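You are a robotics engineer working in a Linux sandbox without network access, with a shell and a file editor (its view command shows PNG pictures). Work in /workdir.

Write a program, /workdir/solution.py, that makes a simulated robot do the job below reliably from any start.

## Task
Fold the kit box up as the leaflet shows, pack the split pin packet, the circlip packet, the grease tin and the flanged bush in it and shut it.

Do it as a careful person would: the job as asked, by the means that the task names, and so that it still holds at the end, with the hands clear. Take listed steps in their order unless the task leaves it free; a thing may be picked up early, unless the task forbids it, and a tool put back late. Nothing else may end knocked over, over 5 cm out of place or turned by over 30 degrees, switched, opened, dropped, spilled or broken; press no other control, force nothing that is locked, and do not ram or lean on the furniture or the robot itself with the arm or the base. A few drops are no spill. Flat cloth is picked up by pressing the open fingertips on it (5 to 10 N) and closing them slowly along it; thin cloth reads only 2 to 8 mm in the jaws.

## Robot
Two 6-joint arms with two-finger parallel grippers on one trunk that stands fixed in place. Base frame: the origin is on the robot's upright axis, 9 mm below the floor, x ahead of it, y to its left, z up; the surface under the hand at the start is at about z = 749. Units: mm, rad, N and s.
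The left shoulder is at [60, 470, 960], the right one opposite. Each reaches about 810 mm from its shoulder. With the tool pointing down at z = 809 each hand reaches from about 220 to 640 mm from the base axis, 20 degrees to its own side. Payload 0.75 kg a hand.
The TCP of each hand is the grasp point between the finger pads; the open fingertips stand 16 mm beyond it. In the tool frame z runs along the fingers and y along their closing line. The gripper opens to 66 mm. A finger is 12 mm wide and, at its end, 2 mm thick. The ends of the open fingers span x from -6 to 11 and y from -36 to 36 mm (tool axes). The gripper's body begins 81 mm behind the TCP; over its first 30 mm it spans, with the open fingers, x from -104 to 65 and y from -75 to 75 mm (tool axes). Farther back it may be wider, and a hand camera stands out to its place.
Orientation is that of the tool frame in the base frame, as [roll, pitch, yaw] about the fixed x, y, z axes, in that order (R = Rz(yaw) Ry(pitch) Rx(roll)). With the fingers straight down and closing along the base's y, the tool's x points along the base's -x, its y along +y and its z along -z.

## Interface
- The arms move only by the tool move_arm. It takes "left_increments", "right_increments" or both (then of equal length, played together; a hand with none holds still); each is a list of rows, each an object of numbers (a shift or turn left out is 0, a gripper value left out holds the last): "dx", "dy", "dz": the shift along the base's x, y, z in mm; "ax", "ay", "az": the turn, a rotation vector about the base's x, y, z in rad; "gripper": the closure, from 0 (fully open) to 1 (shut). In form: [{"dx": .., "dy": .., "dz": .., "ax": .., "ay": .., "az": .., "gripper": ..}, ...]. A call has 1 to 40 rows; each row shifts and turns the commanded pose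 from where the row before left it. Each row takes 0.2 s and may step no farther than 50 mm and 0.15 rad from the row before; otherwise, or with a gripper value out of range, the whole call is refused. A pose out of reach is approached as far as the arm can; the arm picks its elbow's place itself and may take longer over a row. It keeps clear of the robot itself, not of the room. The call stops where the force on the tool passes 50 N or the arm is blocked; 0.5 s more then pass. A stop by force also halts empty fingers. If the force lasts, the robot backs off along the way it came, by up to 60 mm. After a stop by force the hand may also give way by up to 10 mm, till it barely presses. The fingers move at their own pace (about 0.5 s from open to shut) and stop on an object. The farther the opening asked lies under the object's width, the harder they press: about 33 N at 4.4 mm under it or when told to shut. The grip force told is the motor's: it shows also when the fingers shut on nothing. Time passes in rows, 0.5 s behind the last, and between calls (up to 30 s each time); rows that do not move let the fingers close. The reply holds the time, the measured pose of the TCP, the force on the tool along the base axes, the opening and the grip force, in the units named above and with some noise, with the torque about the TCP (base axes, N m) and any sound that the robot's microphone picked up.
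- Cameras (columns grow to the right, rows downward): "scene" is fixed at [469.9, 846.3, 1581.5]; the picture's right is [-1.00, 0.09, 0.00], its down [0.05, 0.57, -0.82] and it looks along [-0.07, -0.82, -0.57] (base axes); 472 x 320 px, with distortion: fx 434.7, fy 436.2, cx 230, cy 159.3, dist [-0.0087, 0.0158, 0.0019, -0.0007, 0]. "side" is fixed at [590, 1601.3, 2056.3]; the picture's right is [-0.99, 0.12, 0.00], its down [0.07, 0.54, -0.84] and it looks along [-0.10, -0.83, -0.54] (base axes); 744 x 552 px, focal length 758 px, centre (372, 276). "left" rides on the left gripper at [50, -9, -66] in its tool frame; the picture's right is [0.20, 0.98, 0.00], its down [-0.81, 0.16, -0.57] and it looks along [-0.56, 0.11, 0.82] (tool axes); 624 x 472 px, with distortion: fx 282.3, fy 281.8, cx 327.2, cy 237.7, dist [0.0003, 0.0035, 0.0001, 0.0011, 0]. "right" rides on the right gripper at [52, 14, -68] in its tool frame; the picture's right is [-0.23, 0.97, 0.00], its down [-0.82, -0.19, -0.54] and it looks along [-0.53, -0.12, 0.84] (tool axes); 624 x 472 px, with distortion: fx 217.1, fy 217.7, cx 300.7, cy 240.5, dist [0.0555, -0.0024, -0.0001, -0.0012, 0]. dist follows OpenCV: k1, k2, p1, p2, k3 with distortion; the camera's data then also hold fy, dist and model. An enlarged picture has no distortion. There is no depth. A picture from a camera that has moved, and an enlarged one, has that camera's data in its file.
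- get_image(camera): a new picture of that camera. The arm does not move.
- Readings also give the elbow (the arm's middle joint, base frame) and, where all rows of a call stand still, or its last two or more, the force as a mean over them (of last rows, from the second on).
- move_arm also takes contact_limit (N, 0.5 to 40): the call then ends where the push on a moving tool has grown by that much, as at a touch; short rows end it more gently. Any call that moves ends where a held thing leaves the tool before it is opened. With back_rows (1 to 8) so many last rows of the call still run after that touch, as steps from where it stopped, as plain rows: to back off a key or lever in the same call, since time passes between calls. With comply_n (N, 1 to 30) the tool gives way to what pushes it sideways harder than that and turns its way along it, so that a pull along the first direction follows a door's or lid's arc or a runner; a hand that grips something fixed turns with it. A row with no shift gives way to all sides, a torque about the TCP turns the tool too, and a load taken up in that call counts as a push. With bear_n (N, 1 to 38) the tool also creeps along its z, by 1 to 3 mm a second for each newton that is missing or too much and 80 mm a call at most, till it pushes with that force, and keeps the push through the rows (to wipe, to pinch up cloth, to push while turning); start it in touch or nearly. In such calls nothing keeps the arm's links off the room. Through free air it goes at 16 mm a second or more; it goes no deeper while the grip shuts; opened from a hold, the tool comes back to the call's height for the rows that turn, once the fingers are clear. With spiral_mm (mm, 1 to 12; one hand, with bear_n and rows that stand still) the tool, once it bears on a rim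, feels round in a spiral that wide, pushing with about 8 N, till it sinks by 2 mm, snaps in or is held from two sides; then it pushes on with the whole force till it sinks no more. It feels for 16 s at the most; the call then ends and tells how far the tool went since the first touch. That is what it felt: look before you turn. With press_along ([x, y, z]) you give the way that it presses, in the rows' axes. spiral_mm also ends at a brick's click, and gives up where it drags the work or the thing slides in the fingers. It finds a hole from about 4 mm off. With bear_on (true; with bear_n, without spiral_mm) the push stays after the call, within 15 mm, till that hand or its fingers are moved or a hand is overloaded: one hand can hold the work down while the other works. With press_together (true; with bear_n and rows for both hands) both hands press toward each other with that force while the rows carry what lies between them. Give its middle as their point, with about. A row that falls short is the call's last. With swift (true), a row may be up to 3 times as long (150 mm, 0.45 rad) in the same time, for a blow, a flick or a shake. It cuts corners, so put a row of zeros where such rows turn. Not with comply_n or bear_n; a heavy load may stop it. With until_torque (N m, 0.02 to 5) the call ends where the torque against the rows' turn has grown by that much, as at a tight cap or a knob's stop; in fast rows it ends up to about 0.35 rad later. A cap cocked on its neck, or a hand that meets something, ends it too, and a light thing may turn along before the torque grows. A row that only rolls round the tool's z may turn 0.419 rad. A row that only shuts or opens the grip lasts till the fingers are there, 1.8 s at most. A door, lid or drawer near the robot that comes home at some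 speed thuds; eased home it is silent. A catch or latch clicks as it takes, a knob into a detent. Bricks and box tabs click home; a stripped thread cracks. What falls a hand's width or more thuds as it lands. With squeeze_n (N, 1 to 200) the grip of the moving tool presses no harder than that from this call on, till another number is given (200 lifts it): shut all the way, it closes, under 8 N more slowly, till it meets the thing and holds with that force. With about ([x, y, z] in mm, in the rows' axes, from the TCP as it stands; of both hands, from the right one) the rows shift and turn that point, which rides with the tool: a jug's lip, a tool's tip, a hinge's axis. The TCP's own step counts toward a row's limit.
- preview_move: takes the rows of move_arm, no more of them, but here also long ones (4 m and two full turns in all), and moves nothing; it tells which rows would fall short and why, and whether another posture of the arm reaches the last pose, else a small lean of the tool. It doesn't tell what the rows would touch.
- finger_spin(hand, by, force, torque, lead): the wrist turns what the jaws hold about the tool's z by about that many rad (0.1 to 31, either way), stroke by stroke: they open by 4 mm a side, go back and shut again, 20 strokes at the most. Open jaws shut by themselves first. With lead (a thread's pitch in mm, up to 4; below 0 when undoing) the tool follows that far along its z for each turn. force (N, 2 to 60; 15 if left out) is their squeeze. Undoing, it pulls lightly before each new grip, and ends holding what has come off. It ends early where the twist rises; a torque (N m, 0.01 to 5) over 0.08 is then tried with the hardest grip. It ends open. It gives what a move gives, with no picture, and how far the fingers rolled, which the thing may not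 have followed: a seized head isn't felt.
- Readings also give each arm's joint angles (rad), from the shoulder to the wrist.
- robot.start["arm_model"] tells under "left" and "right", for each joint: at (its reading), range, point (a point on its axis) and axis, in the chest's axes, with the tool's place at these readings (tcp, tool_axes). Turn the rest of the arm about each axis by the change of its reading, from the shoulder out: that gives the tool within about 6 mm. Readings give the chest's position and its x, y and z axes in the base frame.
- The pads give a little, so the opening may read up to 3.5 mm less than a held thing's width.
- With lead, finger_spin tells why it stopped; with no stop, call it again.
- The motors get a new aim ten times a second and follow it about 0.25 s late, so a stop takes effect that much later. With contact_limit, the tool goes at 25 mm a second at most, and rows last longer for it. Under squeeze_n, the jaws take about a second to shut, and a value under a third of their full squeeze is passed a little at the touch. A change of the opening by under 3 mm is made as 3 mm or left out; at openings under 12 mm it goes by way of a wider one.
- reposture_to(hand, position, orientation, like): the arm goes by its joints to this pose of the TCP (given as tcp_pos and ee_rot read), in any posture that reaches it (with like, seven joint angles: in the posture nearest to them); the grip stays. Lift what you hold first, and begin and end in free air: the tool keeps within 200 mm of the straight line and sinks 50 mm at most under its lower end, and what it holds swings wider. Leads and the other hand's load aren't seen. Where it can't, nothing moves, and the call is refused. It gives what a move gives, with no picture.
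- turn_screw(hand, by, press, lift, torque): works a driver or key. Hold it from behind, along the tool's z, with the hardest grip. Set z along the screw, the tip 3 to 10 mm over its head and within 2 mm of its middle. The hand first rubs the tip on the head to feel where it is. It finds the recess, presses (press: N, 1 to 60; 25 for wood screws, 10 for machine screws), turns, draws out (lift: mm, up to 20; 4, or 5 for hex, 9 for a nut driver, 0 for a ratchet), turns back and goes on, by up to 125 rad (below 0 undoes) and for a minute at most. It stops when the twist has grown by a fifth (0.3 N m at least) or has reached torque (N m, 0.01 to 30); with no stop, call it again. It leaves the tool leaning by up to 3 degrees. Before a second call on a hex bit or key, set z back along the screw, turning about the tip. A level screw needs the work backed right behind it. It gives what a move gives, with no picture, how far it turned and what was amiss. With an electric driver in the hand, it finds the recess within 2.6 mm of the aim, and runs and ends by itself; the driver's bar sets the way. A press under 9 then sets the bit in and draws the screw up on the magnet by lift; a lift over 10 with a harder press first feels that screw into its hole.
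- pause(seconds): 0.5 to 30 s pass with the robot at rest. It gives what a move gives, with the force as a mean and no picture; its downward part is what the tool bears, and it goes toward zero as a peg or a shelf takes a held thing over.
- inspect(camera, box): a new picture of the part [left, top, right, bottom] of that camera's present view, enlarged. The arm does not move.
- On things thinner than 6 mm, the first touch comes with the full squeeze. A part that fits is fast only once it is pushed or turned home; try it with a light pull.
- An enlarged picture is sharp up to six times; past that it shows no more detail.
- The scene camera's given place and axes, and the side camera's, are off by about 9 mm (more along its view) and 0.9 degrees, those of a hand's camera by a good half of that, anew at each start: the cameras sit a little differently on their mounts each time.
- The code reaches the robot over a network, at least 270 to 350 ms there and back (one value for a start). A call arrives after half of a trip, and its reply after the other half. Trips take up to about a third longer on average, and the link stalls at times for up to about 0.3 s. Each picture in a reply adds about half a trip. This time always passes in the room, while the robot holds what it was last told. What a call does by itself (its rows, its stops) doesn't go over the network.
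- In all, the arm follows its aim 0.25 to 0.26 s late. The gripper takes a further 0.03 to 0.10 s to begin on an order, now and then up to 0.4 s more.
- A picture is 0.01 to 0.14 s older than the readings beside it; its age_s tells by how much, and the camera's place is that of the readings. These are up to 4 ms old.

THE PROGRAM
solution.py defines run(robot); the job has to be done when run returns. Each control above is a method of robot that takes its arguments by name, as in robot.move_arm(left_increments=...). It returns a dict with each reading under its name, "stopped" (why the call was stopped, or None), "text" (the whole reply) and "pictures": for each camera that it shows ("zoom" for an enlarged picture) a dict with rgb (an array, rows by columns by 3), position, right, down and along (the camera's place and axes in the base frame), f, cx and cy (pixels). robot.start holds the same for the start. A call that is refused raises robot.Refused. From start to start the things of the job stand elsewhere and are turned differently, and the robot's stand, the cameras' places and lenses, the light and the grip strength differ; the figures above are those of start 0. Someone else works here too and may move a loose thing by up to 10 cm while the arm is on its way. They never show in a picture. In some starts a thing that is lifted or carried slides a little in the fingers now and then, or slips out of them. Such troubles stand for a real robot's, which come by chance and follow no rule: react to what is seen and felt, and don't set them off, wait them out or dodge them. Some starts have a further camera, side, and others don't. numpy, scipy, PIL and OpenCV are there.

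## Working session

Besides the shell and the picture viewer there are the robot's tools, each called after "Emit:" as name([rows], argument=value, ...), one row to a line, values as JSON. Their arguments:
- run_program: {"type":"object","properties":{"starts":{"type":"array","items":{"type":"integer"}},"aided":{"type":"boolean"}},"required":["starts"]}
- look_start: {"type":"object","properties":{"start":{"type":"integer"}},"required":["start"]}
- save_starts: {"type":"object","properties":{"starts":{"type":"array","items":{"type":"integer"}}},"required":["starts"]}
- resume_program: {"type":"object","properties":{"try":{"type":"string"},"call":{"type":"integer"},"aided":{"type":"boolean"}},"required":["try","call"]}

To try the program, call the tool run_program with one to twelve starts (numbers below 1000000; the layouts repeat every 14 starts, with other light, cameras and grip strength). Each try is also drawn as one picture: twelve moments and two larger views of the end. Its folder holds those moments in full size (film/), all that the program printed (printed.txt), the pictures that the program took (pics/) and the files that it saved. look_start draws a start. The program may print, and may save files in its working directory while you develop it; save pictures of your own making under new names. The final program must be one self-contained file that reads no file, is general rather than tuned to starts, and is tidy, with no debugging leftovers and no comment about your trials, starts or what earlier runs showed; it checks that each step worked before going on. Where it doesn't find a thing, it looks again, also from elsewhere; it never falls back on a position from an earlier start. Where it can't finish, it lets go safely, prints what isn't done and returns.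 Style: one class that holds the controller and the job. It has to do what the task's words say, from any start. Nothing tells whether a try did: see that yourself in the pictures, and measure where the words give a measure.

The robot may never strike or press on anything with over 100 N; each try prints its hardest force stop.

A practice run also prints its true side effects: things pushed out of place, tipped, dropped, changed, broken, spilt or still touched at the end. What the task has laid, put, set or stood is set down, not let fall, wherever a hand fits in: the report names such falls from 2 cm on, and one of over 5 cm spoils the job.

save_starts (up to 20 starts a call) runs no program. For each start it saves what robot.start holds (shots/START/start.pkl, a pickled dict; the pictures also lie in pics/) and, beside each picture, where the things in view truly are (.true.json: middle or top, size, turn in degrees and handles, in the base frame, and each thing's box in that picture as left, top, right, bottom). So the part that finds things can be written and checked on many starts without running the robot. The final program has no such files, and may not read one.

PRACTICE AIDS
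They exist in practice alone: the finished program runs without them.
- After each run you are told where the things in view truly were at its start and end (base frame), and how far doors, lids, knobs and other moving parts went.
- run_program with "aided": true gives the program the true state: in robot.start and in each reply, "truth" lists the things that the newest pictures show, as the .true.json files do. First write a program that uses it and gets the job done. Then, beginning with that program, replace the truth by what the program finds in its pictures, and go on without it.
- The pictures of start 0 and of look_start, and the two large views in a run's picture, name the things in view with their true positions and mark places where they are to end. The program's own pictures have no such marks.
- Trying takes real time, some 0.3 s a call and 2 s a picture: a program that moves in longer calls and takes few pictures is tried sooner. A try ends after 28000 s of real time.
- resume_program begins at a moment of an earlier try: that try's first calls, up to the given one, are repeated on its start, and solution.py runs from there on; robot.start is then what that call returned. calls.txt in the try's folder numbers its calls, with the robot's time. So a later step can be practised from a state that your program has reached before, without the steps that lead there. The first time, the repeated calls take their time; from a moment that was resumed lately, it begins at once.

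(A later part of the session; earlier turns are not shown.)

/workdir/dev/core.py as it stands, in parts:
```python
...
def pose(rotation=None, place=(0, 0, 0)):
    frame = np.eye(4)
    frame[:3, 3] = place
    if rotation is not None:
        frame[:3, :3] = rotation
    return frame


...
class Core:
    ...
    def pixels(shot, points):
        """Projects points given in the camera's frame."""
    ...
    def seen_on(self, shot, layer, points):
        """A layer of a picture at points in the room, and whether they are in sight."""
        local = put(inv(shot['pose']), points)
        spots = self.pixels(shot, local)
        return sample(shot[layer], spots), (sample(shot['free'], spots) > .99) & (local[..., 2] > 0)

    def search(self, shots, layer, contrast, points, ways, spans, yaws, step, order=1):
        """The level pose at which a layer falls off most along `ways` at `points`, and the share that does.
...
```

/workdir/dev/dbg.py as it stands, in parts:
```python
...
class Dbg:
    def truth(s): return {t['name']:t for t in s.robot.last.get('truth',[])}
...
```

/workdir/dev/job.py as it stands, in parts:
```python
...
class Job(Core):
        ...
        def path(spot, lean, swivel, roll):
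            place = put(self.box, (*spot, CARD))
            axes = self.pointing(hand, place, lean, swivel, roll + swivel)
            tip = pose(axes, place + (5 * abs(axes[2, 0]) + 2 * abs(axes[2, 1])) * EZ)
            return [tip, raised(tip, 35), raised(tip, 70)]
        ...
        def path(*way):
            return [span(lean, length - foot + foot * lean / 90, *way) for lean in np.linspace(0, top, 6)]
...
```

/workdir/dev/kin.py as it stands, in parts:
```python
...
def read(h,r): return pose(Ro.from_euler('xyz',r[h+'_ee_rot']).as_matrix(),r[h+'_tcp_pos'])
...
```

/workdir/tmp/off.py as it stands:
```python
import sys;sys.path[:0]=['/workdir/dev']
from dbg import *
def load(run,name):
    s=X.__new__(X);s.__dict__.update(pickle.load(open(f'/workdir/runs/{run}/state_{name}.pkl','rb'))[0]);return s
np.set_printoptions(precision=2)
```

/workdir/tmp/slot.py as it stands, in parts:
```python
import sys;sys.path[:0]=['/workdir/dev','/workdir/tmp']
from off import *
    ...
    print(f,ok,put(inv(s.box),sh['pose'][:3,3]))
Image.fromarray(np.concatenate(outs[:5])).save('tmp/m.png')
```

Emit:
run_program(starts=[98,99,101,103,105,108,111], aided=true)

```text
start 98: the program ran to its end; ended at 112 s after 68 calls; force stops 0; side effects: none; picture: runs/074_start98/film.png
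truly, at the start (base frame, mm): kit box middle [269.0, -138.0, 750.0], turned -136.0 degrees; split pin packet middle [563.0, -13.0, 761.0], turned -57.0 degrees; kit box inside top [270.0, -139.0, 752.0], turned -136.0 degrees; circlip packet middle [510.0, -68.0, 761.0], turned -140.0 degrees; grease tin middle [493.0, 52.0, 761.0], turned -48.0 degrees; flanged bush middle [419.0, 29.0, 762.0], turned 90.0 degrees; kit box left front ear middle [292.0, 20.0, 750.0], turned to -0.0 degrees (shut 90.0, open 0.0); kit box left side middle [360.0, -51.0, 750.0], turned to 0.0 degrees (shut 90.0, open 0.0); service kit tray middle [506.0, 17.0, 755.0], turned -134.0 degrees; kit box front wall middle [202.0, -68.0, 750.0], turned to -0.0 degrees (shut 90.0, open 0.0); kit box wall top middle [183.0, -48.0, 750.0], turned to -0.0 degrees (shut 90.0, open 0.0); kit box inner wall middle [164.0, -29.0, 750.0], turned to -0.0 degrees (shut 90.0, open 0.0); kit box left back ear middle [426.0, -120.0, 750.0], turned to 0.0 degrees (shut 90.0, open 0.0); kit box back wall middle [336.0, -207.0, 750.0], turned to -0.0 degrees (shut 90.0, open 0.0); kit box lid middle [399.0, -273.0, 750.0], turned to 0.0 degrees (shut 90.0, open 0.0); kit box right back ear middle [244.0, -294.0, 750.0], turned to 0.0 degrees (shut 90.0, open 0.0)
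truly, at the end (base frame, mm): kit box middle [269.0, -138.0, 750.0], turned -136.0 degrees; split pin packet middle [563.0, -13.0, 761.0], turned -57.0 degrees; kit box inside top [270.0, -139.0, 752.0], turned -136.0 degrees; circlip packet middle [510.0, -68.0, 761.0], turned -140.0 degrees; grease tin middle [493.0, 52.0, 761.0], turned -48.0 degrees; flanged bush middle [419.0, 29.0, 762.0], turned 90.0 degrees; kit box right lid wing middle [317.0, -355.0, 750.0], turned to 0.0 degrees (shut 90.0, open 0.0); kit box lid middle [399.0, -273.0, 750.0], turned to 0.0 degrees (shut 90.0, open 0.0); kit box lid flap middle [459.0, -336.0, 750.0], turned to 0.0 degrees (shut 90.0, open 0.0); kit box right back ear middle [244.0, -294.0, 750.0], turned to 0.0 degrees (shut 90.0, open 0.0); kit box leaflet middle [428.0, -633.0, 881.0], turned -146.0 degrees; kit box back wall middle [336.0, -207.0, 750.0], turned to -0.0 degrees (shut 90.0, open 0.0); kit box left lid wing middle [484.0, -195.0, 750.0], turned to 0.0 degrees (shut 90.0, open 0.0); kit box right side middle [178.0, -225.0, 750.0], turned to 0.0 degrees (shut 90.0, open 0.0); kit box left back ear middle [426.0, -120.0, 750.0], turned to 0.0 degrees (shut 90.0, open 0.0); kit box left front ear middle [292.0, 20.0, 750.0], turned to -0.0 degrees (shut 90.0, open 0.0)
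truly, parts that move: kit box left front ear turns from 90 (shut) to 0 (open) degrees: -0 at the start, -0 to -0 on the way, -0 at the end; kit box left side turns from 90 (shut) to 0 (open) degrees: 0 at the start, 0 to 0 on the way, 0 at the end; kit box front wall turns from 90 (shut) to 0 (open) degrees: -0 at the start, -0 to -0 on the way, -0 at the end; kit box wall top turns from 90 (shut) to 0 (open) degrees: -0 at the start, -0 to -0 on the way, -0 at the end; kit box inner wall turns from 90 (shut) to 0 (open) degrees: -0 at the start, -0 to -0 on the way, -0 at the end; kit box left back ear turns from 90 (shut) to 0 (open) degrees: 0 at the start, 0 to 0 on the way, 0 at the end; kit box back wall turns from 90 (shut) to 0 (open) degrees: -0 at the start, -0 to -0 on the way, -0 at the end; kit box lid turns from 90 (shut) to 0 (open) degrees: 0 at the start, 0 to 0 on the way, 0 at the end
blank scene 0.72
calibration 17 [0.9 1.2 0.6 1.6 1.1 1.7 1.2 1.3 1.7 1.  0.7 1.9 1.2 1.8 1.6 0.9 1.1]
no fit side
err [-1.5 -1.7 -1. ] -0.653778208544253
MARK cal 68

start 99: the program ran to its end; ended at 120 s after 68 calls; force stops 0; side effects: none; picture: runs/074_start99/film.png
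truly, at the start (base frame, mm): kit box middle [300.0, -205.0, 748.0], turned -140.0 degrees; split pin packet middle [506.0, 13.0, 759.0], turned 25.0 degrees; kit box inside top [301.0, -207.0, 749.0], turned -140.0 degrees; circlip packet middle [454.0, -49.0, 759.0], turned 122.0 degrees; grease tin middle [459.0, 66.0, 759.0], turned -58.0 degrees; flanged bush middle [370.0, 21.0, 758.0], turned 106.0 degrees; kit box lid middle [420.0, -349.0, 748.0], turned to 0.0 degrees (shut 90.0, open 0.0); kit box lid flap middle [476.0, -415.0, 748.0], turned to 0.0 degrees (shut 90.0, open 0.0); kit box left lid wing middle [511.0, -277.0, 748.0], turned to 0.0 degrees (shut 90.0, open 0.0); kit box back wall middle [362.0, -279.0, 748.0], turned to -0.0 degrees (shut 90.0, open 0.0); kit box right lid wing middle [334.0, -425.0, 748.0], turned to 0.0 degrees (shut 90.0, open 0.0); kit box left back ear middle [458.0, -198.0, 748.0], turned to 0.0 degrees (shut 90.0, open 0.0); kit box left front ear middle [334.0, -50.0, 748.0], turned to -0.0 degrees (shut 90.0, open 0.0); service kit tray middle [453.0, 21.0, 753.0], turned -146.0 degrees; kit box right back ear middle [265.0, -360.0, 748.0], turned to 0.0 degrees (shut 90.0, open 0.0); kit box left side middle [397.0, -124.0, 748.0], turned to 0.0 degrees (shut 90.0, open 0.0)
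truly, at the end (base frame, mm): kit box middle [300.0, -205.0, 748.0], turned -140.0 degrees; split pin packet middle [506.0, 13.0, 759.0], turned 25.0 degrees; kit box inside top [301.0, -207.0, 749.0], turned -140.0 degrees; circlip packet middle [454.0, -49.0, 759.0], turned 122.0 degrees; grease tin middle [459.0, 66.0, 759.0], turned -58.0 degrees; flanged bush middle [370.0, 21.0, 758.0], turned 106.0 degrees; kit box right lid wing middle [334.0, -425.0, 748.0], turned to 0.0 degrees (shut 90.0, open 0.0); kit box lid middle [420.0, -349.0, 748.0], turned to 0.0 degrees (shut 90.0, open 0.0); kit box right back ear middle [265.0, -360.0, 748.0], turned to 0.0 degrees (shut 90.0, open 0.0); kit box back wall middle [362.0, -279.0, 748.0], turned to -0.0 degrees (shut 90.0, open 0.0); kit box lid flap middle [476.0, -415.0, 748.0], turned to 0.0 degrees (shut 90.0, open 0.0); kit box right side middle [203.0, -286.0, 748.0], turned to 0.0 degrees (shut 90.0, open 0.0); kit box left lid wing middle [511.0, -277.0, 748.0], turned to 0.0 degrees (shut 90.0, open 0.0); kit box left back ear middle [458.0, -198.0, 748.0], turned to 0.0 degrees (shut 90.0, open 0.0); kit box leaflet middle [356.0, -685.0, 879.0], turned -156.0 degrees; kit box left side middle [397.0, -124.0, 748.0], turned to 0.0 degrees (shut 90.0, open 0.0)
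truly, parts that move: kit box lid turns from 90 (shut) to 0 (open) degrees: 0 at the start, 0 to 0 on the way, 0 at the end; kit box lid flap turns from 90 (shut) to 0 (open) degrees: 0 at the start, 0 to 0 on the way, 0 at the end; kit box left lid wing turns from 90 (shut) to 0 (open) degrees: 0 at the start, 0 to 0 on the way, 0 at the end; kit box back wall turns from 90 (shut) to 0 (open) degrees: -0 at the start, -0 to -0 on the way, -0 at the end; kit box right lid wing turns from 90 (shut) to 0 (open) degrees: 0 at the start, 0 to 0 on the way, 0 at the end; kit box left back ear turns from 90 (shut) to 0 (open) degrees: 0 at the start, 0 to 0 on the way, 0 at the end; kit box left front ear turns from 90 (shut) to 0 (open) degrees: -0 at the start, -0 to -0 on the way, -0 at the end; kit box right back ear turns from 90 (shut) to 0 (open) degrees: 0 at the start, 0 to 0 on the way, 0 at the end
blank side 0.79
calibration 18 [1.2 1.1 0.7 0.9 1.9 1.2 1.5 1.1 1.3 2.2 2.5 2.2 1.8 2.8 1.  1.  1.1 3.3]
err [ 0.7 -3.5 -1.2] -0.5664922790375044
MARK cal 68

start 101: the program ran to its end; ended at 119 s after 68 calls; force stops 0; side effects: none; picture: runs/074_start101/film.png
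truly, at the start (base frame, mm): kit box middle [308.0, -150.0, 736.0], turned -95.0 degrees; split pin packet middle [407.0, 177.0, 747.0], turned 70.0 degrees; kit box inside top [309.0, -150.0, 737.0], turned -95.0 degrees; circlip packet middle [417.0, 73.0, 747.0], turned -16.0 degrees; grease tin middle [333.0, 55.0, 747.0], turned -41.0 degrees; flanged bush middle [296.0, 137.0, 747.0], turned 53.0 degrees; service kit tray middle [354.0, 123.0, 741.0], turned -80.0 degrees; kit box back wall middle [404.0, -158.0, 736.0], turned to -0.0 degrees (shut 90.0, open 0.0); kit box front wall middle [212.0, -142.0, 736.0], turned to -0.0 degrees (shut 90.0, open 0.0); kit box left side middle [318.0, -24.0, 736.0], turned to 0.0 degrees (shut 90.0, open 0.0); kit box right side middle [297.0, -276.0, 736.0], turned to 0.0 degrees (shut 90.0, open 0.0); kit box wall top middle [184.0, -140.0, 736.0], turned to -0.0 degrees (shut 90.0, open 0.0); kit box left back ear middle [413.0, -32.0, 736.0], turned to 0.0 degrees (shut 90.0, open 0.0); kit box right back ear middle [393.0, -283.0, 736.0], turned to 0.0 degrees (shut 90.0, open 0.0); kit box left front ear middle [221.0, -16.0, 736.0], turned to -0.0 degrees (shut 90.0, open 0.0); kit box inner wall middle [157.0, -137.0, 736.0], turned to -0.0 degrees (shut 90.0, open 0.0)
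truly, at the end (base frame, mm): kit box middle [308.0, -150.0, 736.0], turned -95.0 degrees; split pin packet middle [407.0, 177.0, 747.0], turned 70.0 degrees; kit box inside top [309.0, -150.0, 737.0], turned -95.0 degrees; circlip packet middle [417.0, 73.0, 747.0], turned -16.0 degrees; grease tin middle [333.0, 55.0, 747.0], turned -41.0 degrees; flanged bush middle [296.0, 137.0, 747.0], turned 53.0 degrees; kit box right back ear middle [393.0, -283.0, 736.0], turned to 0.0 degrees (shut 90.0, open 0.0); kit box right side middle [297.0, -276.0, 736.0], turned to 0.0 degrees (shut 90.0, open 0.0); kit box right lid wing middle [488.0, -281.0, 736.0], turned to 0.0 degrees (shut 90.0, open 0.0); service kit tray middle [354.0, 123.0, 741.0], turned -80.0 degrees; kit box right front ear middle [200.0, -267.0, 736.0], turned to -0.0 degrees (shut 90.0, open 0.0); kit box back wall middle [404.0, -158.0, 736.0], turned to -0.0 degrees (shut 90.0, open 0.0); kit box lid middle [494.0, -165.0, 736.0], turned to -0.0 degrees (shut 90.0, open 0.0); kit box front wall middle [212.0, -142.0, 736.0], turned to -0.0 degrees (shut 90.0, open 0.0); kit box wall top middle [184.0, -140.0, 736.0], turned to -0.0 degrees (shut 90.0, open 0.0); kit box lid flap middle [580.0, -172.0, 736.0], turned to 0.0 degrees (shut 90.0, open 0.0)
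truly, parts that move: kit box back wall turns from 90 (shut) to 0 (open) degrees: -0 at the start, -0 to -0 on the way, -0 at the end; kit box front wall turns from 90 (shut) to 0 (open) degrees: -0 at the start, -0 to -0 on the way, -0 at the end; kit box left side turns from 90 (shut) to 0 (open) degrees: 0 at the start, 0 to 0 on the way, 0 at the end; kit box right side turns from 90 (shut) to 0 (open) degrees: 0 at the start, 0 to 0 on the way, 0 at the end; kit box wall top turns from 90 (shut) to 0 (open) degrees: -0 at the start, -0 to -0 on the way, -0 at the end; kit box left back ear turns from 90 (shut) to 0 (open) degrees: 0 at the start, 0 to 0 on the way, 0 at the end; kit box right back ear turns from 90 (shut) to 0 (open) degrees: 0 at the start, 0 to 0 on the way, 0 at the end; kit box left front ear turns from 90 (shut) to 0 (open) degrees: -0 at the start, -0 to -0 on the way, -0 at the end
blank side 0.86
calibration 18 [2.4 2.3 1.9 1.2 1.5 1.2 1.1 1.3 1.1 2.2 1.3 1.7 1.5 2.2 1.9 1.5 1.8 1. ]
err [ 1.7  1.8 -1.5] 1.30881241265962
MARK cal 68

start 103: the program ran to its end; ended at 124 s after 68 calls; force stops 0; side effects: none; picture: runs/074_start103/film.png
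truly, at the start (base frame, mm): kit box middle [402.0, -78.0, 745.0], turned -121.0 degrees; split pin packet middle [548.0, 155.0, 755.0], turned -171.0 degrees; kit box inside top [403.0, -78.0, 746.0], turned -121.0 degrees; circlip packet middle [515.0, 91.0, 755.0], turned -79.0 degrees; grease tin middle [466.0, 187.0, 755.0], turned -158.0 degrees; flanged bush middle [432.0, 129.0, 756.0], turned -48.0 degrees; kit box right side middle [336.0, -185.0, 745.0], turned to 0.0 degrees (shut 90.0, open 0.0); kit box right front ear middle [253.0, -135.0, 745.0], turned to -0.0 degrees (shut 90.0, open 0.0); kit box front wall middle [319.0, -28.0, 745.0], turned to -0.0 degrees (shut 90.0, open 0.0); kit box wall top middle [295.0, -13.0, 745.0], turned to -0.0 degrees (shut 90.0, open 0.0); kit box right back ear middle [418.0, -235.0, 745.0], turned to 0.0 degrees (shut 90.0, open 0.0); kit box left front ear middle [384.0, 81.0, 745.0], turned to -0.0 degrees (shut 90.0, open 0.0); kit box inner wall middle [272.0, 1.0, 745.0], turned to -0.0 degrees (shut 90.0, open 0.0); service kit tray middle [492.0, 156.0, 750.0], turned -121.0 degrees; kit box back wall middle [484.0, -128.0, 745.0], turned to -0.0 degrees (shut 90.0, open 0.0); kit box left side middle [467.0, 30.0, 745.0], turned to 0.0 degrees (shut 90.0, open 0.0)
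truly, at the end (base frame, mm): kit box middle [402.0, -78.0, 745.0], turned -121.0 degrees; split pin packet middle [548.0, 155.0, 755.0], turned -171.0 degrees; kit box inside top [403.0, -78.0, 746.0], turned -121.0 degrees; circlip packet middle [515.0, 91.0, 755.0], turned -79.0 degrees; grease tin middle [466.0, 187.0, 755.0], turned -158.0 degrees; flanged bush middle [432.0, 129.0, 756.0], turned -48.0 degrees; kit box right back ear middle [418.0, -235.0, 745.0], turned to 0.0 degrees (shut 90.0, open 0.0); kit box right lid wing middle [504.0, -275.0, 745.0], turned to 0.0 degrees (shut 90.0, open 0.0); kit box right side middle [336.0, -185.0, 745.0], turned to 0.0 degrees (shut 90.0, open 0.0); service kit tray middle [492.0, 156.0, 750.0], turned -121.0 degrees; kit box left front ear middle [384.0, 81.0, 745.0], turned to -0.0 degrees (shut 90.0, open 0.0); kit box right front ear middle [253.0, -135.0, 745.0], turned to -0.0 degrees (shut 90.0, open 0.0); kit box leaflet middle [681.0, -495.0, 876.0], turned -123.0 degrees; kit box back wall middle [484.0, -128.0, 745.0], turned to -0.0 degrees (shut 90.0, open 0.0); kit box lid middle [562.0, -175.0, 745.0], turned to 0.0 degrees (shut 90.0, open 0.0); kit box inner wall middle [272.0, 1.0, 745.0], turned to -0.0 degrees (shut 90.0, open 0.0)
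truly, parts that move: kit box right side turns from 90 (shut) to 0 (open) degrees: 0 at the start, 0 to 0 on the way, 0 at the end; kit box right front ear turns from 90 (shut) to 0 (open) degrees: -0 at the start, -0 to -0 on the way, -0 at the end; kit box front wall turns from 90 (shut) to 0 (open) degrees: -0 at the start, -0 to -0 on the way, -0 at the end; kit box wall top turns from 90 (shut) to 0 (open) degrees: -0 at the start, -0 to -0 on the way, -0 at the end; kit box right back ear turns from 90 (shut) to 0 (open) degrees: 0 at the start, 0 to 0 on the way, 0 at the end; kit box left front ear turns from 90 (shut) to 0 (open) degrees: -0 at the start, -0 to -0 on the way, -0 at the end; kit box inner wall turns from 90 (shut) to 0 (open) degrees: -0 at the start, -0 to -0 on the way, -0 at the end; kit box back wall turns from 90 (shut) to 0 (open) degrees: -0 at the start, -0 to -0 on the way, -0 at the end
blank side 0.62
calibration 18 [3.  1.4 1.8 1.2 3.2 1.3 1.7 2.2 2.2 2.  2.8 1.5 1.4 1.9 1.4 1.9 1.5 0.9]
err [-4.   1.4 -0.3] -0.31826948851282566
MARK cal 68

start 105: the program ran to its end; ended at 120 s after 68 calls; force stops 0; side effects: none; picture: runs/074_start105/film.png
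truly, at the start (base frame, mm): kit box middle [355.0, -266.0, 735.0], turned -106.0 degrees; split pin packet middle [442.0, 47.0, 747.0], turned -49.0 degrees; kit box inside top [356.0, -266.0, 736.0], turned -106.0 degrees; circlip packet middle [422.0, -54.0, 746.0], turned -52.0 degrees; grease tin middle [350.0, 63.0, 746.0], turned 75.0 degrees; flanged bush middle [318.0, -21.0, 747.0], turned -143.0 degrees; service kit tray middle [393.0, 4.0, 740.0], turned -103.0 degrees; kit box left front ear middle [295.0, -118.0, 735.0], turned to -0.0 degrees (shut 90.0, open 0.0); kit box left side middle [389.0, -144.0, 735.0], turned to 0.0 degrees (shut 90.0, open 0.0); kit box front wall middle [262.0, -240.0, 735.0], turned to -0.0 degrees (shut 90.0, open 0.0); kit box wall top middle [235.0, -232.0, 735.0], turned to -0.0 degrees (shut 90.0, open 0.0); kit box left back ear middle [481.0, -171.0, 735.0], turned to 0.0 degrees (shut 90.0, open 0.0); kit box inner wall middle [209.0, -225.0, 735.0], turned to -0.0 degrees (shut 90.0, open 0.0); kit box right side middle [320.0, -387.0, 735.0], turned to 0.0 degrees (shut 90.0, open 0.0); kit box back wall middle [447.0, -292.0, 735.0], turned to -0.0 degrees (shut 90.0, open 0.0); kit box right front ear middle [227.0, -360.0, 735.0], turned to -0.0 degrees (shut 90.0, open 0.0)
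truly, at the end (base frame, mm): kit box middle [355.0, -266.0, 735.0], turned -106.0 degrees; split pin packet middle [442.0, 47.0, 747.0], turned -49.0 degrees; kit box inside top [356.0, -266.0, 736.0], turned -106.0 degrees; circlip packet middle [422.0, -54.0, 746.0], turned -52.0 degrees; grease tin middle [350.0, 63.0, 746.0], turned 75.0 degrees; flanged bush middle [318.0, -21.0, 747.0], turned -143.0 degrees; kit box right side middle [320.0, -387.0, 735.0], turned to 0.0 degrees (shut 90.0, open 0.0); kit box right back ear middle [412.0, -413.0, 735.0], turned to 0.0 degrees (shut 90.0, open 0.0); kit box right front ear middle [227.0, -360.0, 735.0], turned to -0.0 degrees (shut 90.0, open 0.0); kit box back wall middle [447.0, -292.0, 735.0], turned to -0.0 degrees (shut 90.0, open 0.0); kit box right lid wing middle [506.0, -429.0, 735.0], turned to 0.0 degrees (shut 90.0, open 0.0); kit box front wall middle [262.0, -240.0, 735.0], turned to -0.0 degrees (shut 90.0, open 0.0); kit box wall top middle [235.0, -232.0, 735.0], turned to -0.0 degrees (shut 90.0, open 0.0); kit box lid middle [535.0, -317.0, 735.0], turned to 0.0 degrees (shut 90.0, open 0.0); kit box inner wall middle [209.0, -225.0, 735.0], turned to -0.0 degrees (shut 90.0, open 0.0); kit box left side middle [389.0, -144.0, 735.0], turned to 0.0 degrees (shut 90.0, open 0.0)
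truly, parts that move: kit box left front ear turns from 90 (shut) to 0 (open) degrees: -0 at the start, -0 to -0 on the way, -0 at the end; kit box left side turns from 90 (shut) to 0 (open) degrees: 0 at the start, 0 to 0 on the way, 0 at the end; kit box front wall turns from 90 (shut) to 0 (open) degrees: -0 at the start, -0 to -0 on the way, -0 at the end; kit box wall top turns from 90 (shut) to 0 (open) degrees: -0 at the start, -0 to -0 on the way, -0 at the end; kit box left back ear turns from 90 (shut) to 0 (open) degrees: 0 at the start, 0 to 0 on the way, 0 at the end; kit box inner wall turns from 90 (shut) to 0 (open) degrees: -0 at the start, -0 to -0 on the way, -0 at the end; kit box right side turns from 90 (shut) to 0 (open) degrees: 0 at the start, 0 to 0 on the way, 0 at the end; kit box back wall turns from 90 (shut) to 0 (open) degrees: -0 at the start, -0 to -0 on the way, -0 at the end
blank side 0.89
calibration 18 [2.3 0.9 1.4 0.6 1.6 1.9 1.  1.7 2.  2.3 1.2 1.1 0.3 1.6 1.3 2.  0.8 1.2]
err [-2.8 -0.7 -1.5] -0.08041326685487604
MARK cal 68

start 108: the program ran to its end; ended at 123 s after 68 calls; force stops 0; side effects: none; picture: runs/074_start108/film.png
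truly, at the start (base frame, mm): kit box middle [372.0, -288.0, 734.0], turned -97.0 degrees; split pin packet middle [459.0, 75.0, 745.0], turned -105.0 degrees; kit box inside top [374.0, -288.0, 735.0], turned -97.0 degrees; circlip packet middle [419.0, -6.0, 746.0], turned 93.0 degrees; grease tin middle [335.0, 110.0, 745.0], turned 121.0 degrees; flanged bush middle [297.0, 26.0, 746.0], turned 98.0 degrees; service kit tray middle [373.0, 54.0, 739.0], turned -100.0 degrees; kit box front wall middle [277.0, -276.0, 734.0], turned to -0.0 degrees (shut 90.0, open 0.0); kit box left side middle [388.0, -163.0, 734.0], turned to 0.0 degrees (shut 90.0, open 0.0); kit box left front ear middle [291.0, -151.0, 734.0], turned to -0.0 degrees (shut 90.0, open 0.0); kit box wall top middle [249.0, -273.0, 734.0], turned to -0.0 degrees (shut 90.0, open 0.0); kit box inner wall middle [222.0, -270.0, 734.0], turned to -0.0 degrees (shut 90.0, open 0.0); kit box back wall middle [468.0, -299.0, 734.0], turned to -0.0 degrees (shut 90.0, open 0.0); kit box left back ear middle [483.0, -174.0, 734.0], turned to 0.0 degrees (shut 90.0, open 0.0); kit box right side middle [357.0, -413.0, 734.0], turned to 0.0 degrees (shut 90.0, open 0.0); kit box right front ear middle [261.0, -401.0, 734.0], turned to -0.0 degrees (shut 90.0, open 0.0)
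truly, at the end (base frame, mm): kit box middle [372.0, -288.0, 734.0], turned -97.0 degrees; split pin packet middle [459.0, 75.0, 745.0], turned -105.0 degrees; kit box inside top [374.0, -288.0, 735.0], turned -97.0 degrees; circlip packet middle [419.0, -6.0, 746.0], turned 93.0 degrees; grease tin middle [335.0, 110.0, 745.0], turned 121.0 degrees; flanged bush middle [297.0, 26.0, 746.0], turned 98.0 degrees; kit box right side middle [357.0, -413.0, 734.0], turned to 0.0 degrees (shut 90.0, open 0.0); kit box right front ear middle [261.0, -401.0, 734.0], turned to -0.0 degrees (shut 90.0, open 0.0); kit box right back ear middle [452.0, -424.0, 734.0], turned to 0.0 degrees (shut 90.0, open 0.0); kit box front wall middle [277.0, -276.0, 734.0], turned to -0.0 degrees (shut 90.0, open 0.0); kit box back wall middle [468.0, -299.0, 734.0], turned to -0.0 degrees (shut 90.0, open 0.0); kit box wall top middle [249.0, -273.0, 734.0], turned to -0.0 degrees (shut 90.0, open 0.0); kit box inner wall middle [222.0, -270.0, 734.0], turned to -0.0 degrees (shut 90.0, open 0.0); kit box right lid wing middle [547.0, -425.0, 734.0], turned to 0.0 degrees (shut 90.0, open 0.0); kit box left side middle [388.0, -163.0, 734.0], turned to 0.0 degrees (shut 90.0, open 0.0); kit box lid middle [558.0, -310.0, 734.0], turned to 0.0 degrees (shut 90.0, open 0.0)
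truly, parts that move: kit box front wall turns from 90 (shut) to 0 (open) degrees: -0 at the start, -0 to -0 on the way, -0 at the end; kit box left side turns from 90 (shut) to 0 (open) degrees: 0 at the start, 0 to 0 on the way, 0 at the end; kit box left front ear turns from 90 (shut) to 0 (open) degrees: -0 at the start, -0 to -0 on the way, -0 at the end; kit box wall top turns from 90 (shut) to 0 (open) degrees: -0 at the start, -0 to -0 on the way, -0 at the end; kit box inner wall turns from 90 (shut) to 0 (open) degrees: -0 at the start, -0 to -0 on the way, -0 at the end; kit box back wall turns from 90 (shut) to 0 (open) degrees: -0 at the start, -0 to -0 on the way, -0 at the end; kit box left back ear turns from 90 (shut) to 0 (open) degrees: 0 at the start, 0 to 0 on the way, 0 at the end; kit box right side turns from 90 (shut) to 0 (open) degrees: 0 at the start, 0 to 0 on the way, 0 at the end
blank side 0.89
calibration 18 [2.4 2.4 2.1 2.3 2.7 2.2 1.4 1.9 1.4 1.7 2.1 1.4 1.3 1.7 1.7 1.2 2.5 0.9]
err [ 3.7  2.3 -1.2] 0.30673292629170135
MARK cal 68

start 111: the program ran to its end; ended at 122 s after 68 calls; force stops 0; side effects: none; picture: runs/074_start111/film.png
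truly, at the start (base frame, mm): kit box middle [362.0, -285.0, 732.0], turned -101.0 degrees; split pin packet middle [444.0, 26.0, 744.0], turned -66.0 degrees; kit box inside top [364.0, -285.0, 733.0], turned -101.0 degrees; circlip packet middle [462.0, -73.0, 743.0], turned 149.0 degrees; grease tin middle [371.0, 33.0, 743.0], turned -152.0 degrees; flanged bush middle [349.0, -57.0, 743.0], turned -143.0 degrees; kit box front wall middle [268.0, -265.0, 732.0], turned to -0.0 degrees (shut 90.0, open 0.0); kit box right side middle [337.0, -408.0, 732.0], turned to 0.0 degrees (shut 90.0, open 0.0); kit box wall top middle [241.0, -260.0, 732.0], turned to -0.0 degrees (shut 90.0, open 0.0); kit box back wall middle [457.0, -304.0, 732.0], turned to -0.0 degrees (shut 90.0, open 0.0); kit box right front ear middle [242.0, -389.0, 732.0], turned to -0.0 degrees (shut 90.0, open 0.0); kit box inner wall middle [214.0, -254.0, 732.0], turned to -0.0 degrees (shut 90.0, open 0.0); kit box left side middle [387.0, -161.0, 732.0], turned to 0.0 degrees (shut 90.0, open 0.0); kit box right back ear middle [431.0, -427.0, 732.0], turned to 0.0 degrees (shut 90.0, open 0.0); kit box left front ear middle [292.0, -142.0, 732.0], turned to -0.0 degrees (shut 90.0, open 0.0); service kit tray middle [405.0, -4.0, 737.0], turned -95.0 degrees
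truly, at the end (base frame, mm): kit box middle [362.0, -285.0, 732.0], turned -101.0 degrees; split pin packet middle [444.0, 26.0, 744.0], turned -66.0 degrees; kit box inside top [364.0, -285.0, 733.0], turned -101.0 degrees; circlip packet middle [462.0, -73.0, 743.0], turned 149.0 degrees; grease tin middle [371.0, 33.0, 743.0], turned -152.0 degrees; flanged bush middle [349.0, -57.0, 743.0], turned -143.0 degrees; kit box right side middle [337.0, -408.0, 732.0], turned to 0.0 degrees (shut 90.0, open 0.0); kit box right back ear middle [431.0, -427.0, 732.0], turned to 0.0 degrees (shut 90.0, open 0.0); kit box right front ear middle [242.0, -389.0, 732.0], turned to -0.0 degrees (shut 90.0, open 0.0); kit box back wall middle [457.0, -304.0, 732.0], turned to -0.0 degrees (shut 90.0, open 0.0); kit box front wall middle [268.0, -265.0, 732.0], turned to -0.0 degrees (shut 90.0, open 0.0); kit box wall top middle [241.0, -260.0, 732.0], turned to -0.0 degrees (shut 90.0, open 0.0); kit box right lid wing middle [526.0, -436.0, 732.0], turned to 0.0 degrees (shut 90.0, open 0.0); kit box inner wall middle [214.0, -254.0, 732.0], turned to -0.0 degrees (shut 90.0, open 0.0); kit box lid middle [546.0, -322.0, 732.0], turned to 0.0 degrees (shut 90.0, open 0.0); kit box left side middle [387.0, -161.0, 732.0], turned to 0.0 degrees (shut 90.0, open 0.0)
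truly, parts that move: kit box front wall turns from 90 (shut) to 0 (open) degrees: -0 at the start, -0 to -0 on the way, -0 at the end; kit box right side turns from 90 (shut) to 0 (open) degrees: 0 at the start, 0 to 0 on the way, 0 at the end; kit box wall top turns from 90 (shut) to 0 (open) degrees: -0 at the start, -0 to -0 on the way, -0 at the end; kit box back wall turns from 90 (shut) to 0 (open) degrees: -0 at the start, -0 to -0 on the way, -0 at the end; kit box right front ear turns from 90 (shut) to 0 (open) degrees: -0 at the start, -0 to -0 on the way, -0 at the end; kit box inner wall turns from 90 (shut) to 0 (open) degrees: -0 at the start, -0 to -0 on the way, -0 at the end; kit box left side turns from 90 (shut) to 0 (open) degrees: 0 at the start, 0 to 0 on the way, 0 at the end; kit box right back ear turns from 90 (shut) to 0 (open) degrees: 0 at the start, 0 to 0 on the way, 0 at the end
blank scene 0.85
calibration 18 [3.8 2.3 2.9 3.9 4.1 3.3 5.  2.9 1.6 1.8 2.  3.4 3.1 3.6 2.3 2.7 4.3 1.5]
no fit side
err [ 5.9  1.4 -2.6] -0.08080440801769839
MARK cal 68
```

```bash
cd /workdir
cat > tmp/sh.py <<'EOF'
import sys,time;sys.path[:0]=['/workdir/dev','/workdir/tmp']
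from off import *
def layers(sh):
    im=sh['rgb'].astype('f4');sh['tan']=cv2.GaussianBlur(im[...,0]-im[...,2],(0,0),.8);sh['hue']=cv2.GaussianBlur(sh['tan']/(im.sum(2)+60),(0,0),1.5);sh['free']=sh['free'].astype('f4');sh['light']=np.log(cv2.GaussianBlur(im.sum(2),(0,0),.7)+30);return sh
def shots(n):
    S,T=pickle.load(open(f'/workdir/runs/074_start{n}/shots.pkl','rb'));return load(f'074_start{n}','cal'),[layers(x) for x in S],T
NS=[98,99,101,103,105,108,111]
def grid(ims,n,name='tmp/m.png'):
    h=max(i.shape[0] for i in ims);w=max(i.shape[1] for i in ims)
    W=np.zeros((h*-(-len(ims)//n),w*n,3),'u1')
    for k,i in enumerate(ims): W[k//n*h:k//n*h+i.shape[0],k%n*w:k%n*w+i.shape[1]]=i if i.ndim==3 else i[...,None]
    cv2.imwrite(name,W[...,::-1])
def warp(s,sh,P):
    L=put(inv(sh['pose']),P);m=s.pixels(sh,L).astype('f4');return cv2.remap(sh['rgb'],m[...,0],m[...,1],1)*(L[...,2:]>0).astype('u1')
EOF
python3 - <<'EOF'
import sys;sys.path[:0]=['tmp']
from sh import *
s,S,T=shots(111)
print([ (n,shots(n)[2].get('kit box leaflet')) for n in NS])
grid([cv2.resize(x['rgb'],(312,236)) for x in S],6)
EOF
```

```text
[(98, {'name': 'kit box leaflet', 'centre': [428.0, -633.0, 881.0], 'size': [420.0, 193.0, 265.0], 'yaw': -146.0, 'tilt': 0, 'foot_top_z': [749.0, 1014.0]}), (99, {'name': 'kit box leaflet', 'centre': [356.0, -685.0, 879.0], 'size': [420.0, 193.0, 265.0], 'yaw': -156.0, 'tilt': 0, 'foot_top_z': [746.0, 1012.0]}), (101, None), (103, {'name': 'kit box leaflet', 'centre': [681.0, -495.0, 876.0], 'size': [420.0, 193.0, 265.0], 'yaw': -123.0, 'tilt': 0, 'foot_top_z': [743.0, 1009.0]}), (105, None), (108, None), (111, None)]
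```

View /workdir/tmp/m.png

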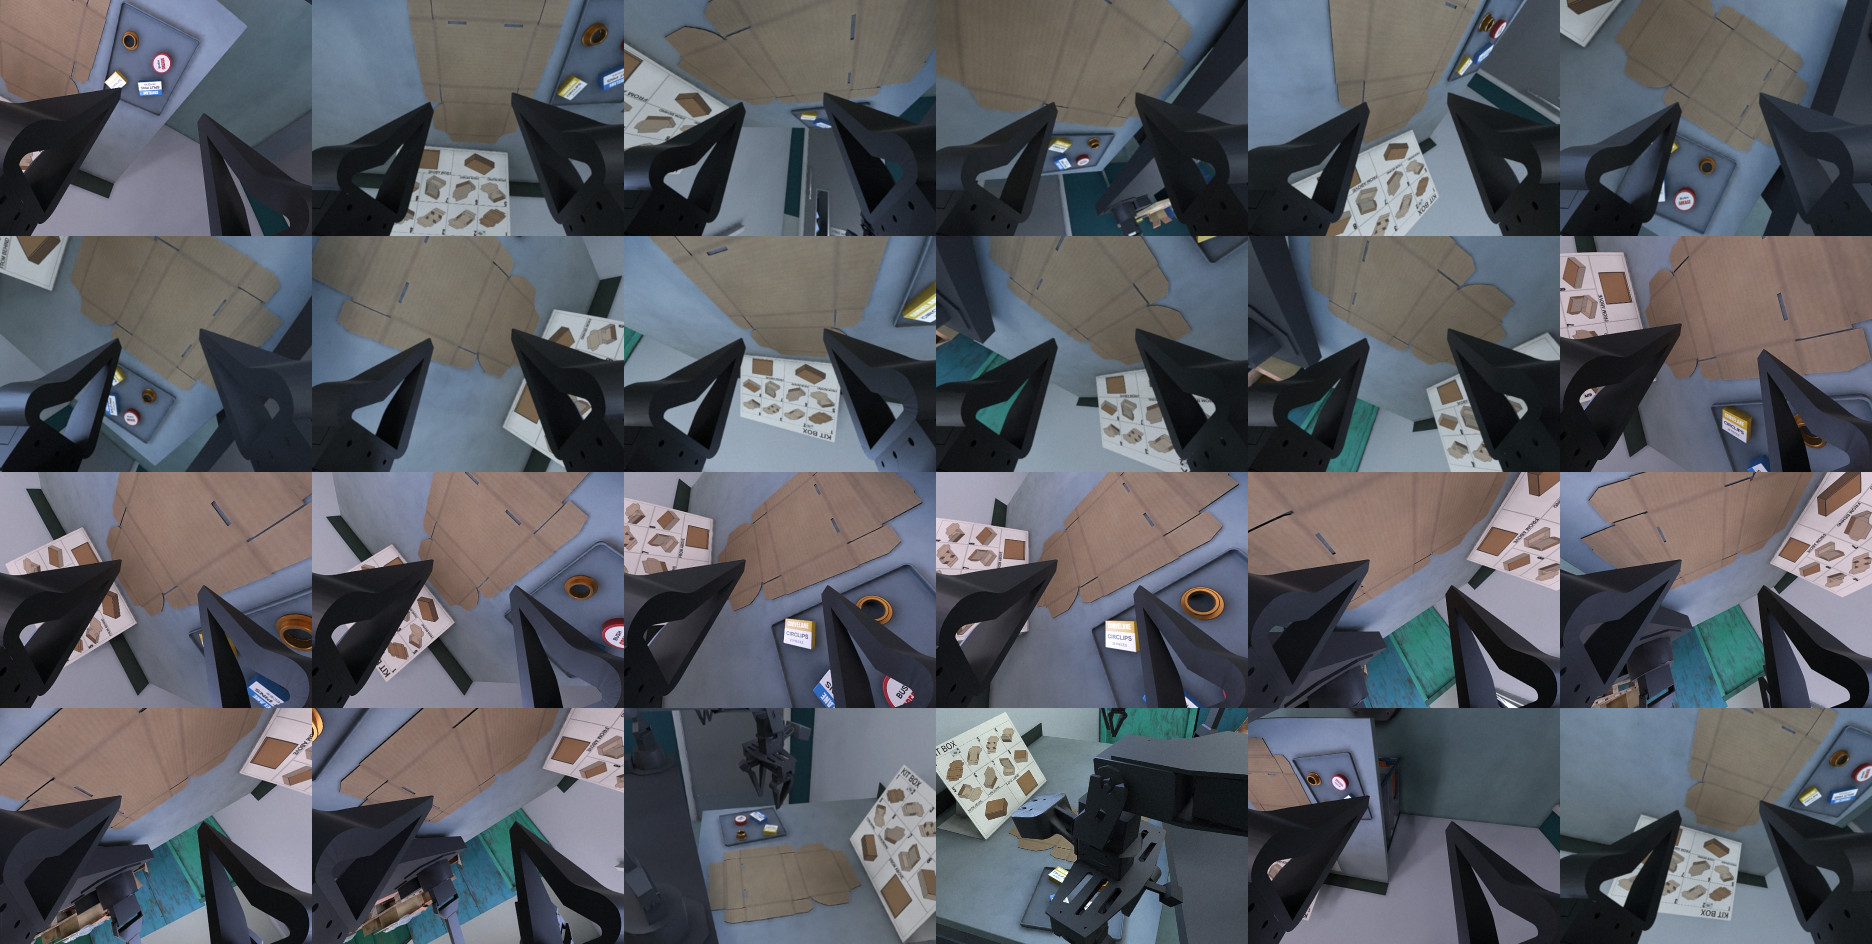

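```bash
cd /workdir && python3 - <<'EOF'
import sys;sys.path[:0]=['tmp']
from sh import *
ims=[]
u,v=np.meshgrid(np.arange(-250,250.),np.arange(330,-40.,-1))
def board(Lf,y0,a): return put(Lf,np.stack([u,y0+v*np.sin(rad(a)),v*np.cos(rad(a))],-1))
for n in (98,99,103):
    s,S,T=shots(n);t=T['kit box leaflet'];b=T['kit box']
    Lf=s.box@inv(pose(rz(rad(b['yaw'])),(*b['centre'][:2],0)))@pose(rz(rad(t['yaw'])),(*t['centre'][:2],0))
    H=[x for x in S if x['name'] in HANDS]
    best=[]
    for y0 in range(-110,-80,3):
      for a in range(22,36,2):
        P=board(Lf,y0,a)[40:330:3,40:460:3];A=[];
        for sh in H:
            val,ok=s.seen_on(sh,'light',P)
            if ok.mean()>.3: A.append(np.where(ok,val-val[ok].mean(),np.nan))
        best.append((np.nanmean(np.nanvar(A,0)),y0,a))
    _,y0,a=min(best);print(n,sorted(best)[:3])
    P=board(Lf,y0,a);tot=0;c=0
    for sh in H:
        ok=s.seen_on(sh,'light',P)[1][...,None];tot=tot+warp(s,sh,P)*1.*ok;c=c+ok
    im=(tot/np.maximum(c,1)).astype('u1')
    for k in range(0,500,50): im[::4,k]=255,0,0
    for k in range(30,370,50): im[k,::4]=255,0,0
    ims.append(im)
grid(ims,3)
EOF
```

```text
98 [(np.float32(0.0028506233), -98, 30), (np.float32(0.0029000756), -101, 32), (np.float32(0.0030114455), -101, 30)]
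99 [(np.float32(0.003794344), -98, 30), (np.float32(0.0039645596), -95, 28), (np.float32(0.0039850892), -101, 30)]
103 [(np.float32(0.0020400514), -101, 30), (np.float32(0.0021855056), -98, 30), (np.float32(0.0023422434), -95, 28)]
```

View /workdir/tmp/m.png

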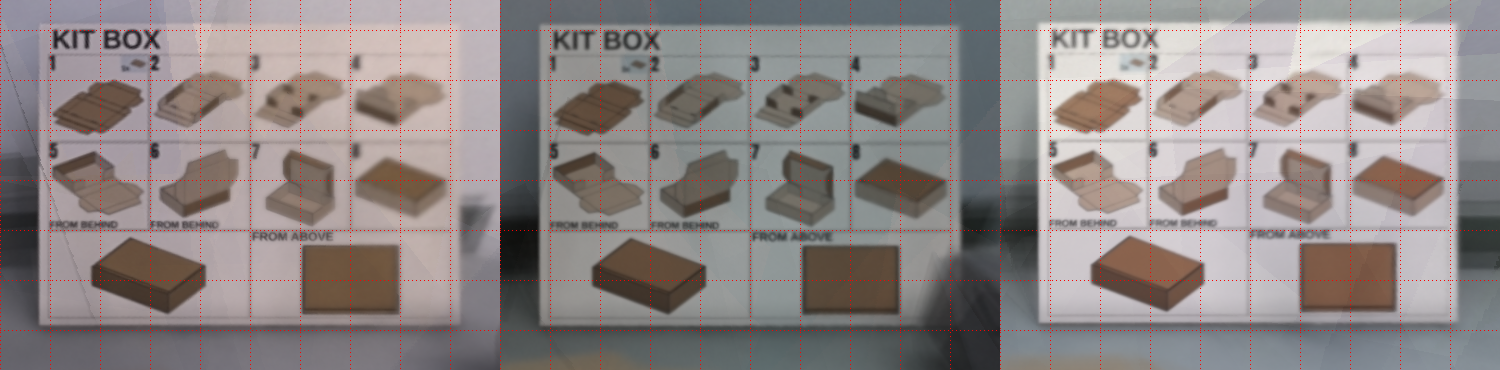

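```bash
cd /workdir && cat > tmp/ft.py <<'EOF'
import sys;sys.path[:0]=['tmp']
from sh import *
def outline(hx,hy,z,step):
    P=[];W=[]
    for w,(a,b) in ((EX,(hx,hy)),(EY,(hy,hx))):
        for s_ in (1,-1):
            for t in np.arange(-b+8,b-7,step): P.append(s_*a*w+t*np.cross(w,EZ)+z*EZ);W.append(s_*w)
    return np.array(P),np.array(W)
ims=[]
for n in NS:
    s,S,T=shots(n);b=T['kit box'];z=s.box[2,3]
    off=s.box@inv(pose(rz(rad(b['yaw'])),(*b['centre'][:2],0)))
    H=[x for x in S if x['name'] in HANDS]
    def err(P,name):
        if name not in T: return P[:2,3],round(deg(np.arctan2(P[1,0],P[0,0])))
        t=T[name];d=inv(off@pose(rz(rad(t['yaw'])),(*t['centre'][:2],0)))@P;return 'e',d[:2,3].round(),round(deg(np.arctan2(d[1,0],d[0,0])))
    t0=time.process_time()
    P=[(x,0,z+4) for x in range(-200,201,20)];W=[-EY]*len(P)
    for h in (4,70,140,210):
        for sg in (1,-1):
            for y in (6,18): P.append((210*sg,h*.577+y,z+h));W.append(sg*EX)
    sc,Lf=s.search(H,'light',.04,np.array(P),np.array(W),((0,1300),(-1100,500)),rad(np.arange(-200,-40,2.5)),10)
    o=[n,round(sc,2),*err(Lf,'x'),*err(Lf@pose(place=(0,95,0)),'kit box leaflet'),round(time.process_time()-t0,1)]
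    sc,Tr=s.search(H,'light',.015,*outline(95,113,z+12,10),((100,800),(-500,450)),rad(np.arange(0,180,3)),5,2)
    print(*o,'| tray',round(sc,2),*err(Tr,'service kit tray'),T['service kit tray']['size'],round(time.process_time()-t0,1))
EOF
python3 tmp/ft.py
```

```text
Traceback (most recent call last):
  File "/workdir/tmp/ft.py", line 25, in <module>
    print(*o,'| tray',round(sc,2),*err(Tr,'service kit tray'),T['service kit tray']['size'],round(time.process_time()-t0,1))
                                                              ~^^^^^^^^^^^^^^^^^^^^
KeyError: 'service kit tray'
```

```bash
cd /workdir && python3 - <<'EOF'
s=open('tmp/sh.py').read()
s=s.replace("def shots(n):\n    S,T=pickle.load(open(f'/workdir/runs/074_start{n}/shots.pkl','rb'));","def shots(n):\n    from tr import truth\n    S,T=pickle.load(open(f'/workdir/runs/074_start{n}/shots.pkl','rb'));T={**truth(n%14),**truth(n%14+14),**T};")
open('tmp/sh.py','w').write(s)
EOF
sed -i "s/,T\['service kit tray'\]\['size'\]//" tmp/ft.py; python3 tmp/ft.py
```

```text
98 0.66 [ 370. -560.] -148 e [2. 3.] -1 0.7 | tray 0.87 e [ -1. -10.] 180 1.0
99 0.82 [ 320. -600.] -158 e [-5.  1.] -1 0.7 | tray 0.74 e [-0.  7.] -177 1.0
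101 0.76 [ 680. -400.] -105 [ 771.76 -424.59] -105 0.7 | tray 0.7 e [13.  8.] -179 1.0
103 0.81 [ 600. -440.] -125 e [-2.  2.] -2 0.7 | tray 0.9 e [1. 2.] -179 1.0
105 0.8 [ 620. -520.] -105 [ 711.76 -544.59] -105 0.7 | tray 0.76 [400.   0.] 78 1.0
108 0.67 [ 660. -560.] -110 [ 749.27 -592.49] -110 0.7 | tray 0.72 e [ -2. -10.] 178 1.0
111 0.78 [ 680. -420.] -105 [ 771.76 -444.59] -105 0.7 | tray 0.75 e [7. 4.] -178 1.0
```

```bash
cd /workdir && python3 - <<'EOF'
import sys;sys.path[:0]=['tmp']
from sh import *
ims=[];im2=[]
u,v=np.meshgrid(np.arange(-130,130,.7),np.arange(150,-150.,-.7))
for n in (98,99,101,108,111):
    s,S,T=shots(n);t=T['service kit tray'];b=T['kit box'];print(t['size'])
    Lf=s.box@inv(pose(rz(rad(b['yaw'])),(*b['centre'][:2],0)))@pose(rz(rad(t['yaw'])),(*t['centre'][:2],0))
    H=[x for x in S if x['name'] in HANDS]
    P=put(Lf,np.stack([u,v,u*0+13],-1));tot=0;c=0
    for sh in H:
        ok=s.seen_on(sh,'light',P)[1][...,None];tot=tot+warp(s,sh,P)*1.*ok;c=c+ok
    for im,l in (((tot/np.maximum(c,1)).astype('u1'),ims),(warp(s,S[0],P),im2)):
        e=np.maximum(abs(u)-t['size'][0]/2,abs(v)-t['size'][1]/2);im[(abs(e)<.4)&((u+v)%20<3)]=255,0,0
        l.append(im)
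grid(ims+im2,5)
EOF
```

```text
[187.0, 237.0, 13.0]
[199.0, 229.0, 13.0]
[198.0, 228.0, 14.0]
[186.0, 235.0, 13.0]
[196.0, 237.0, 13.0]
```

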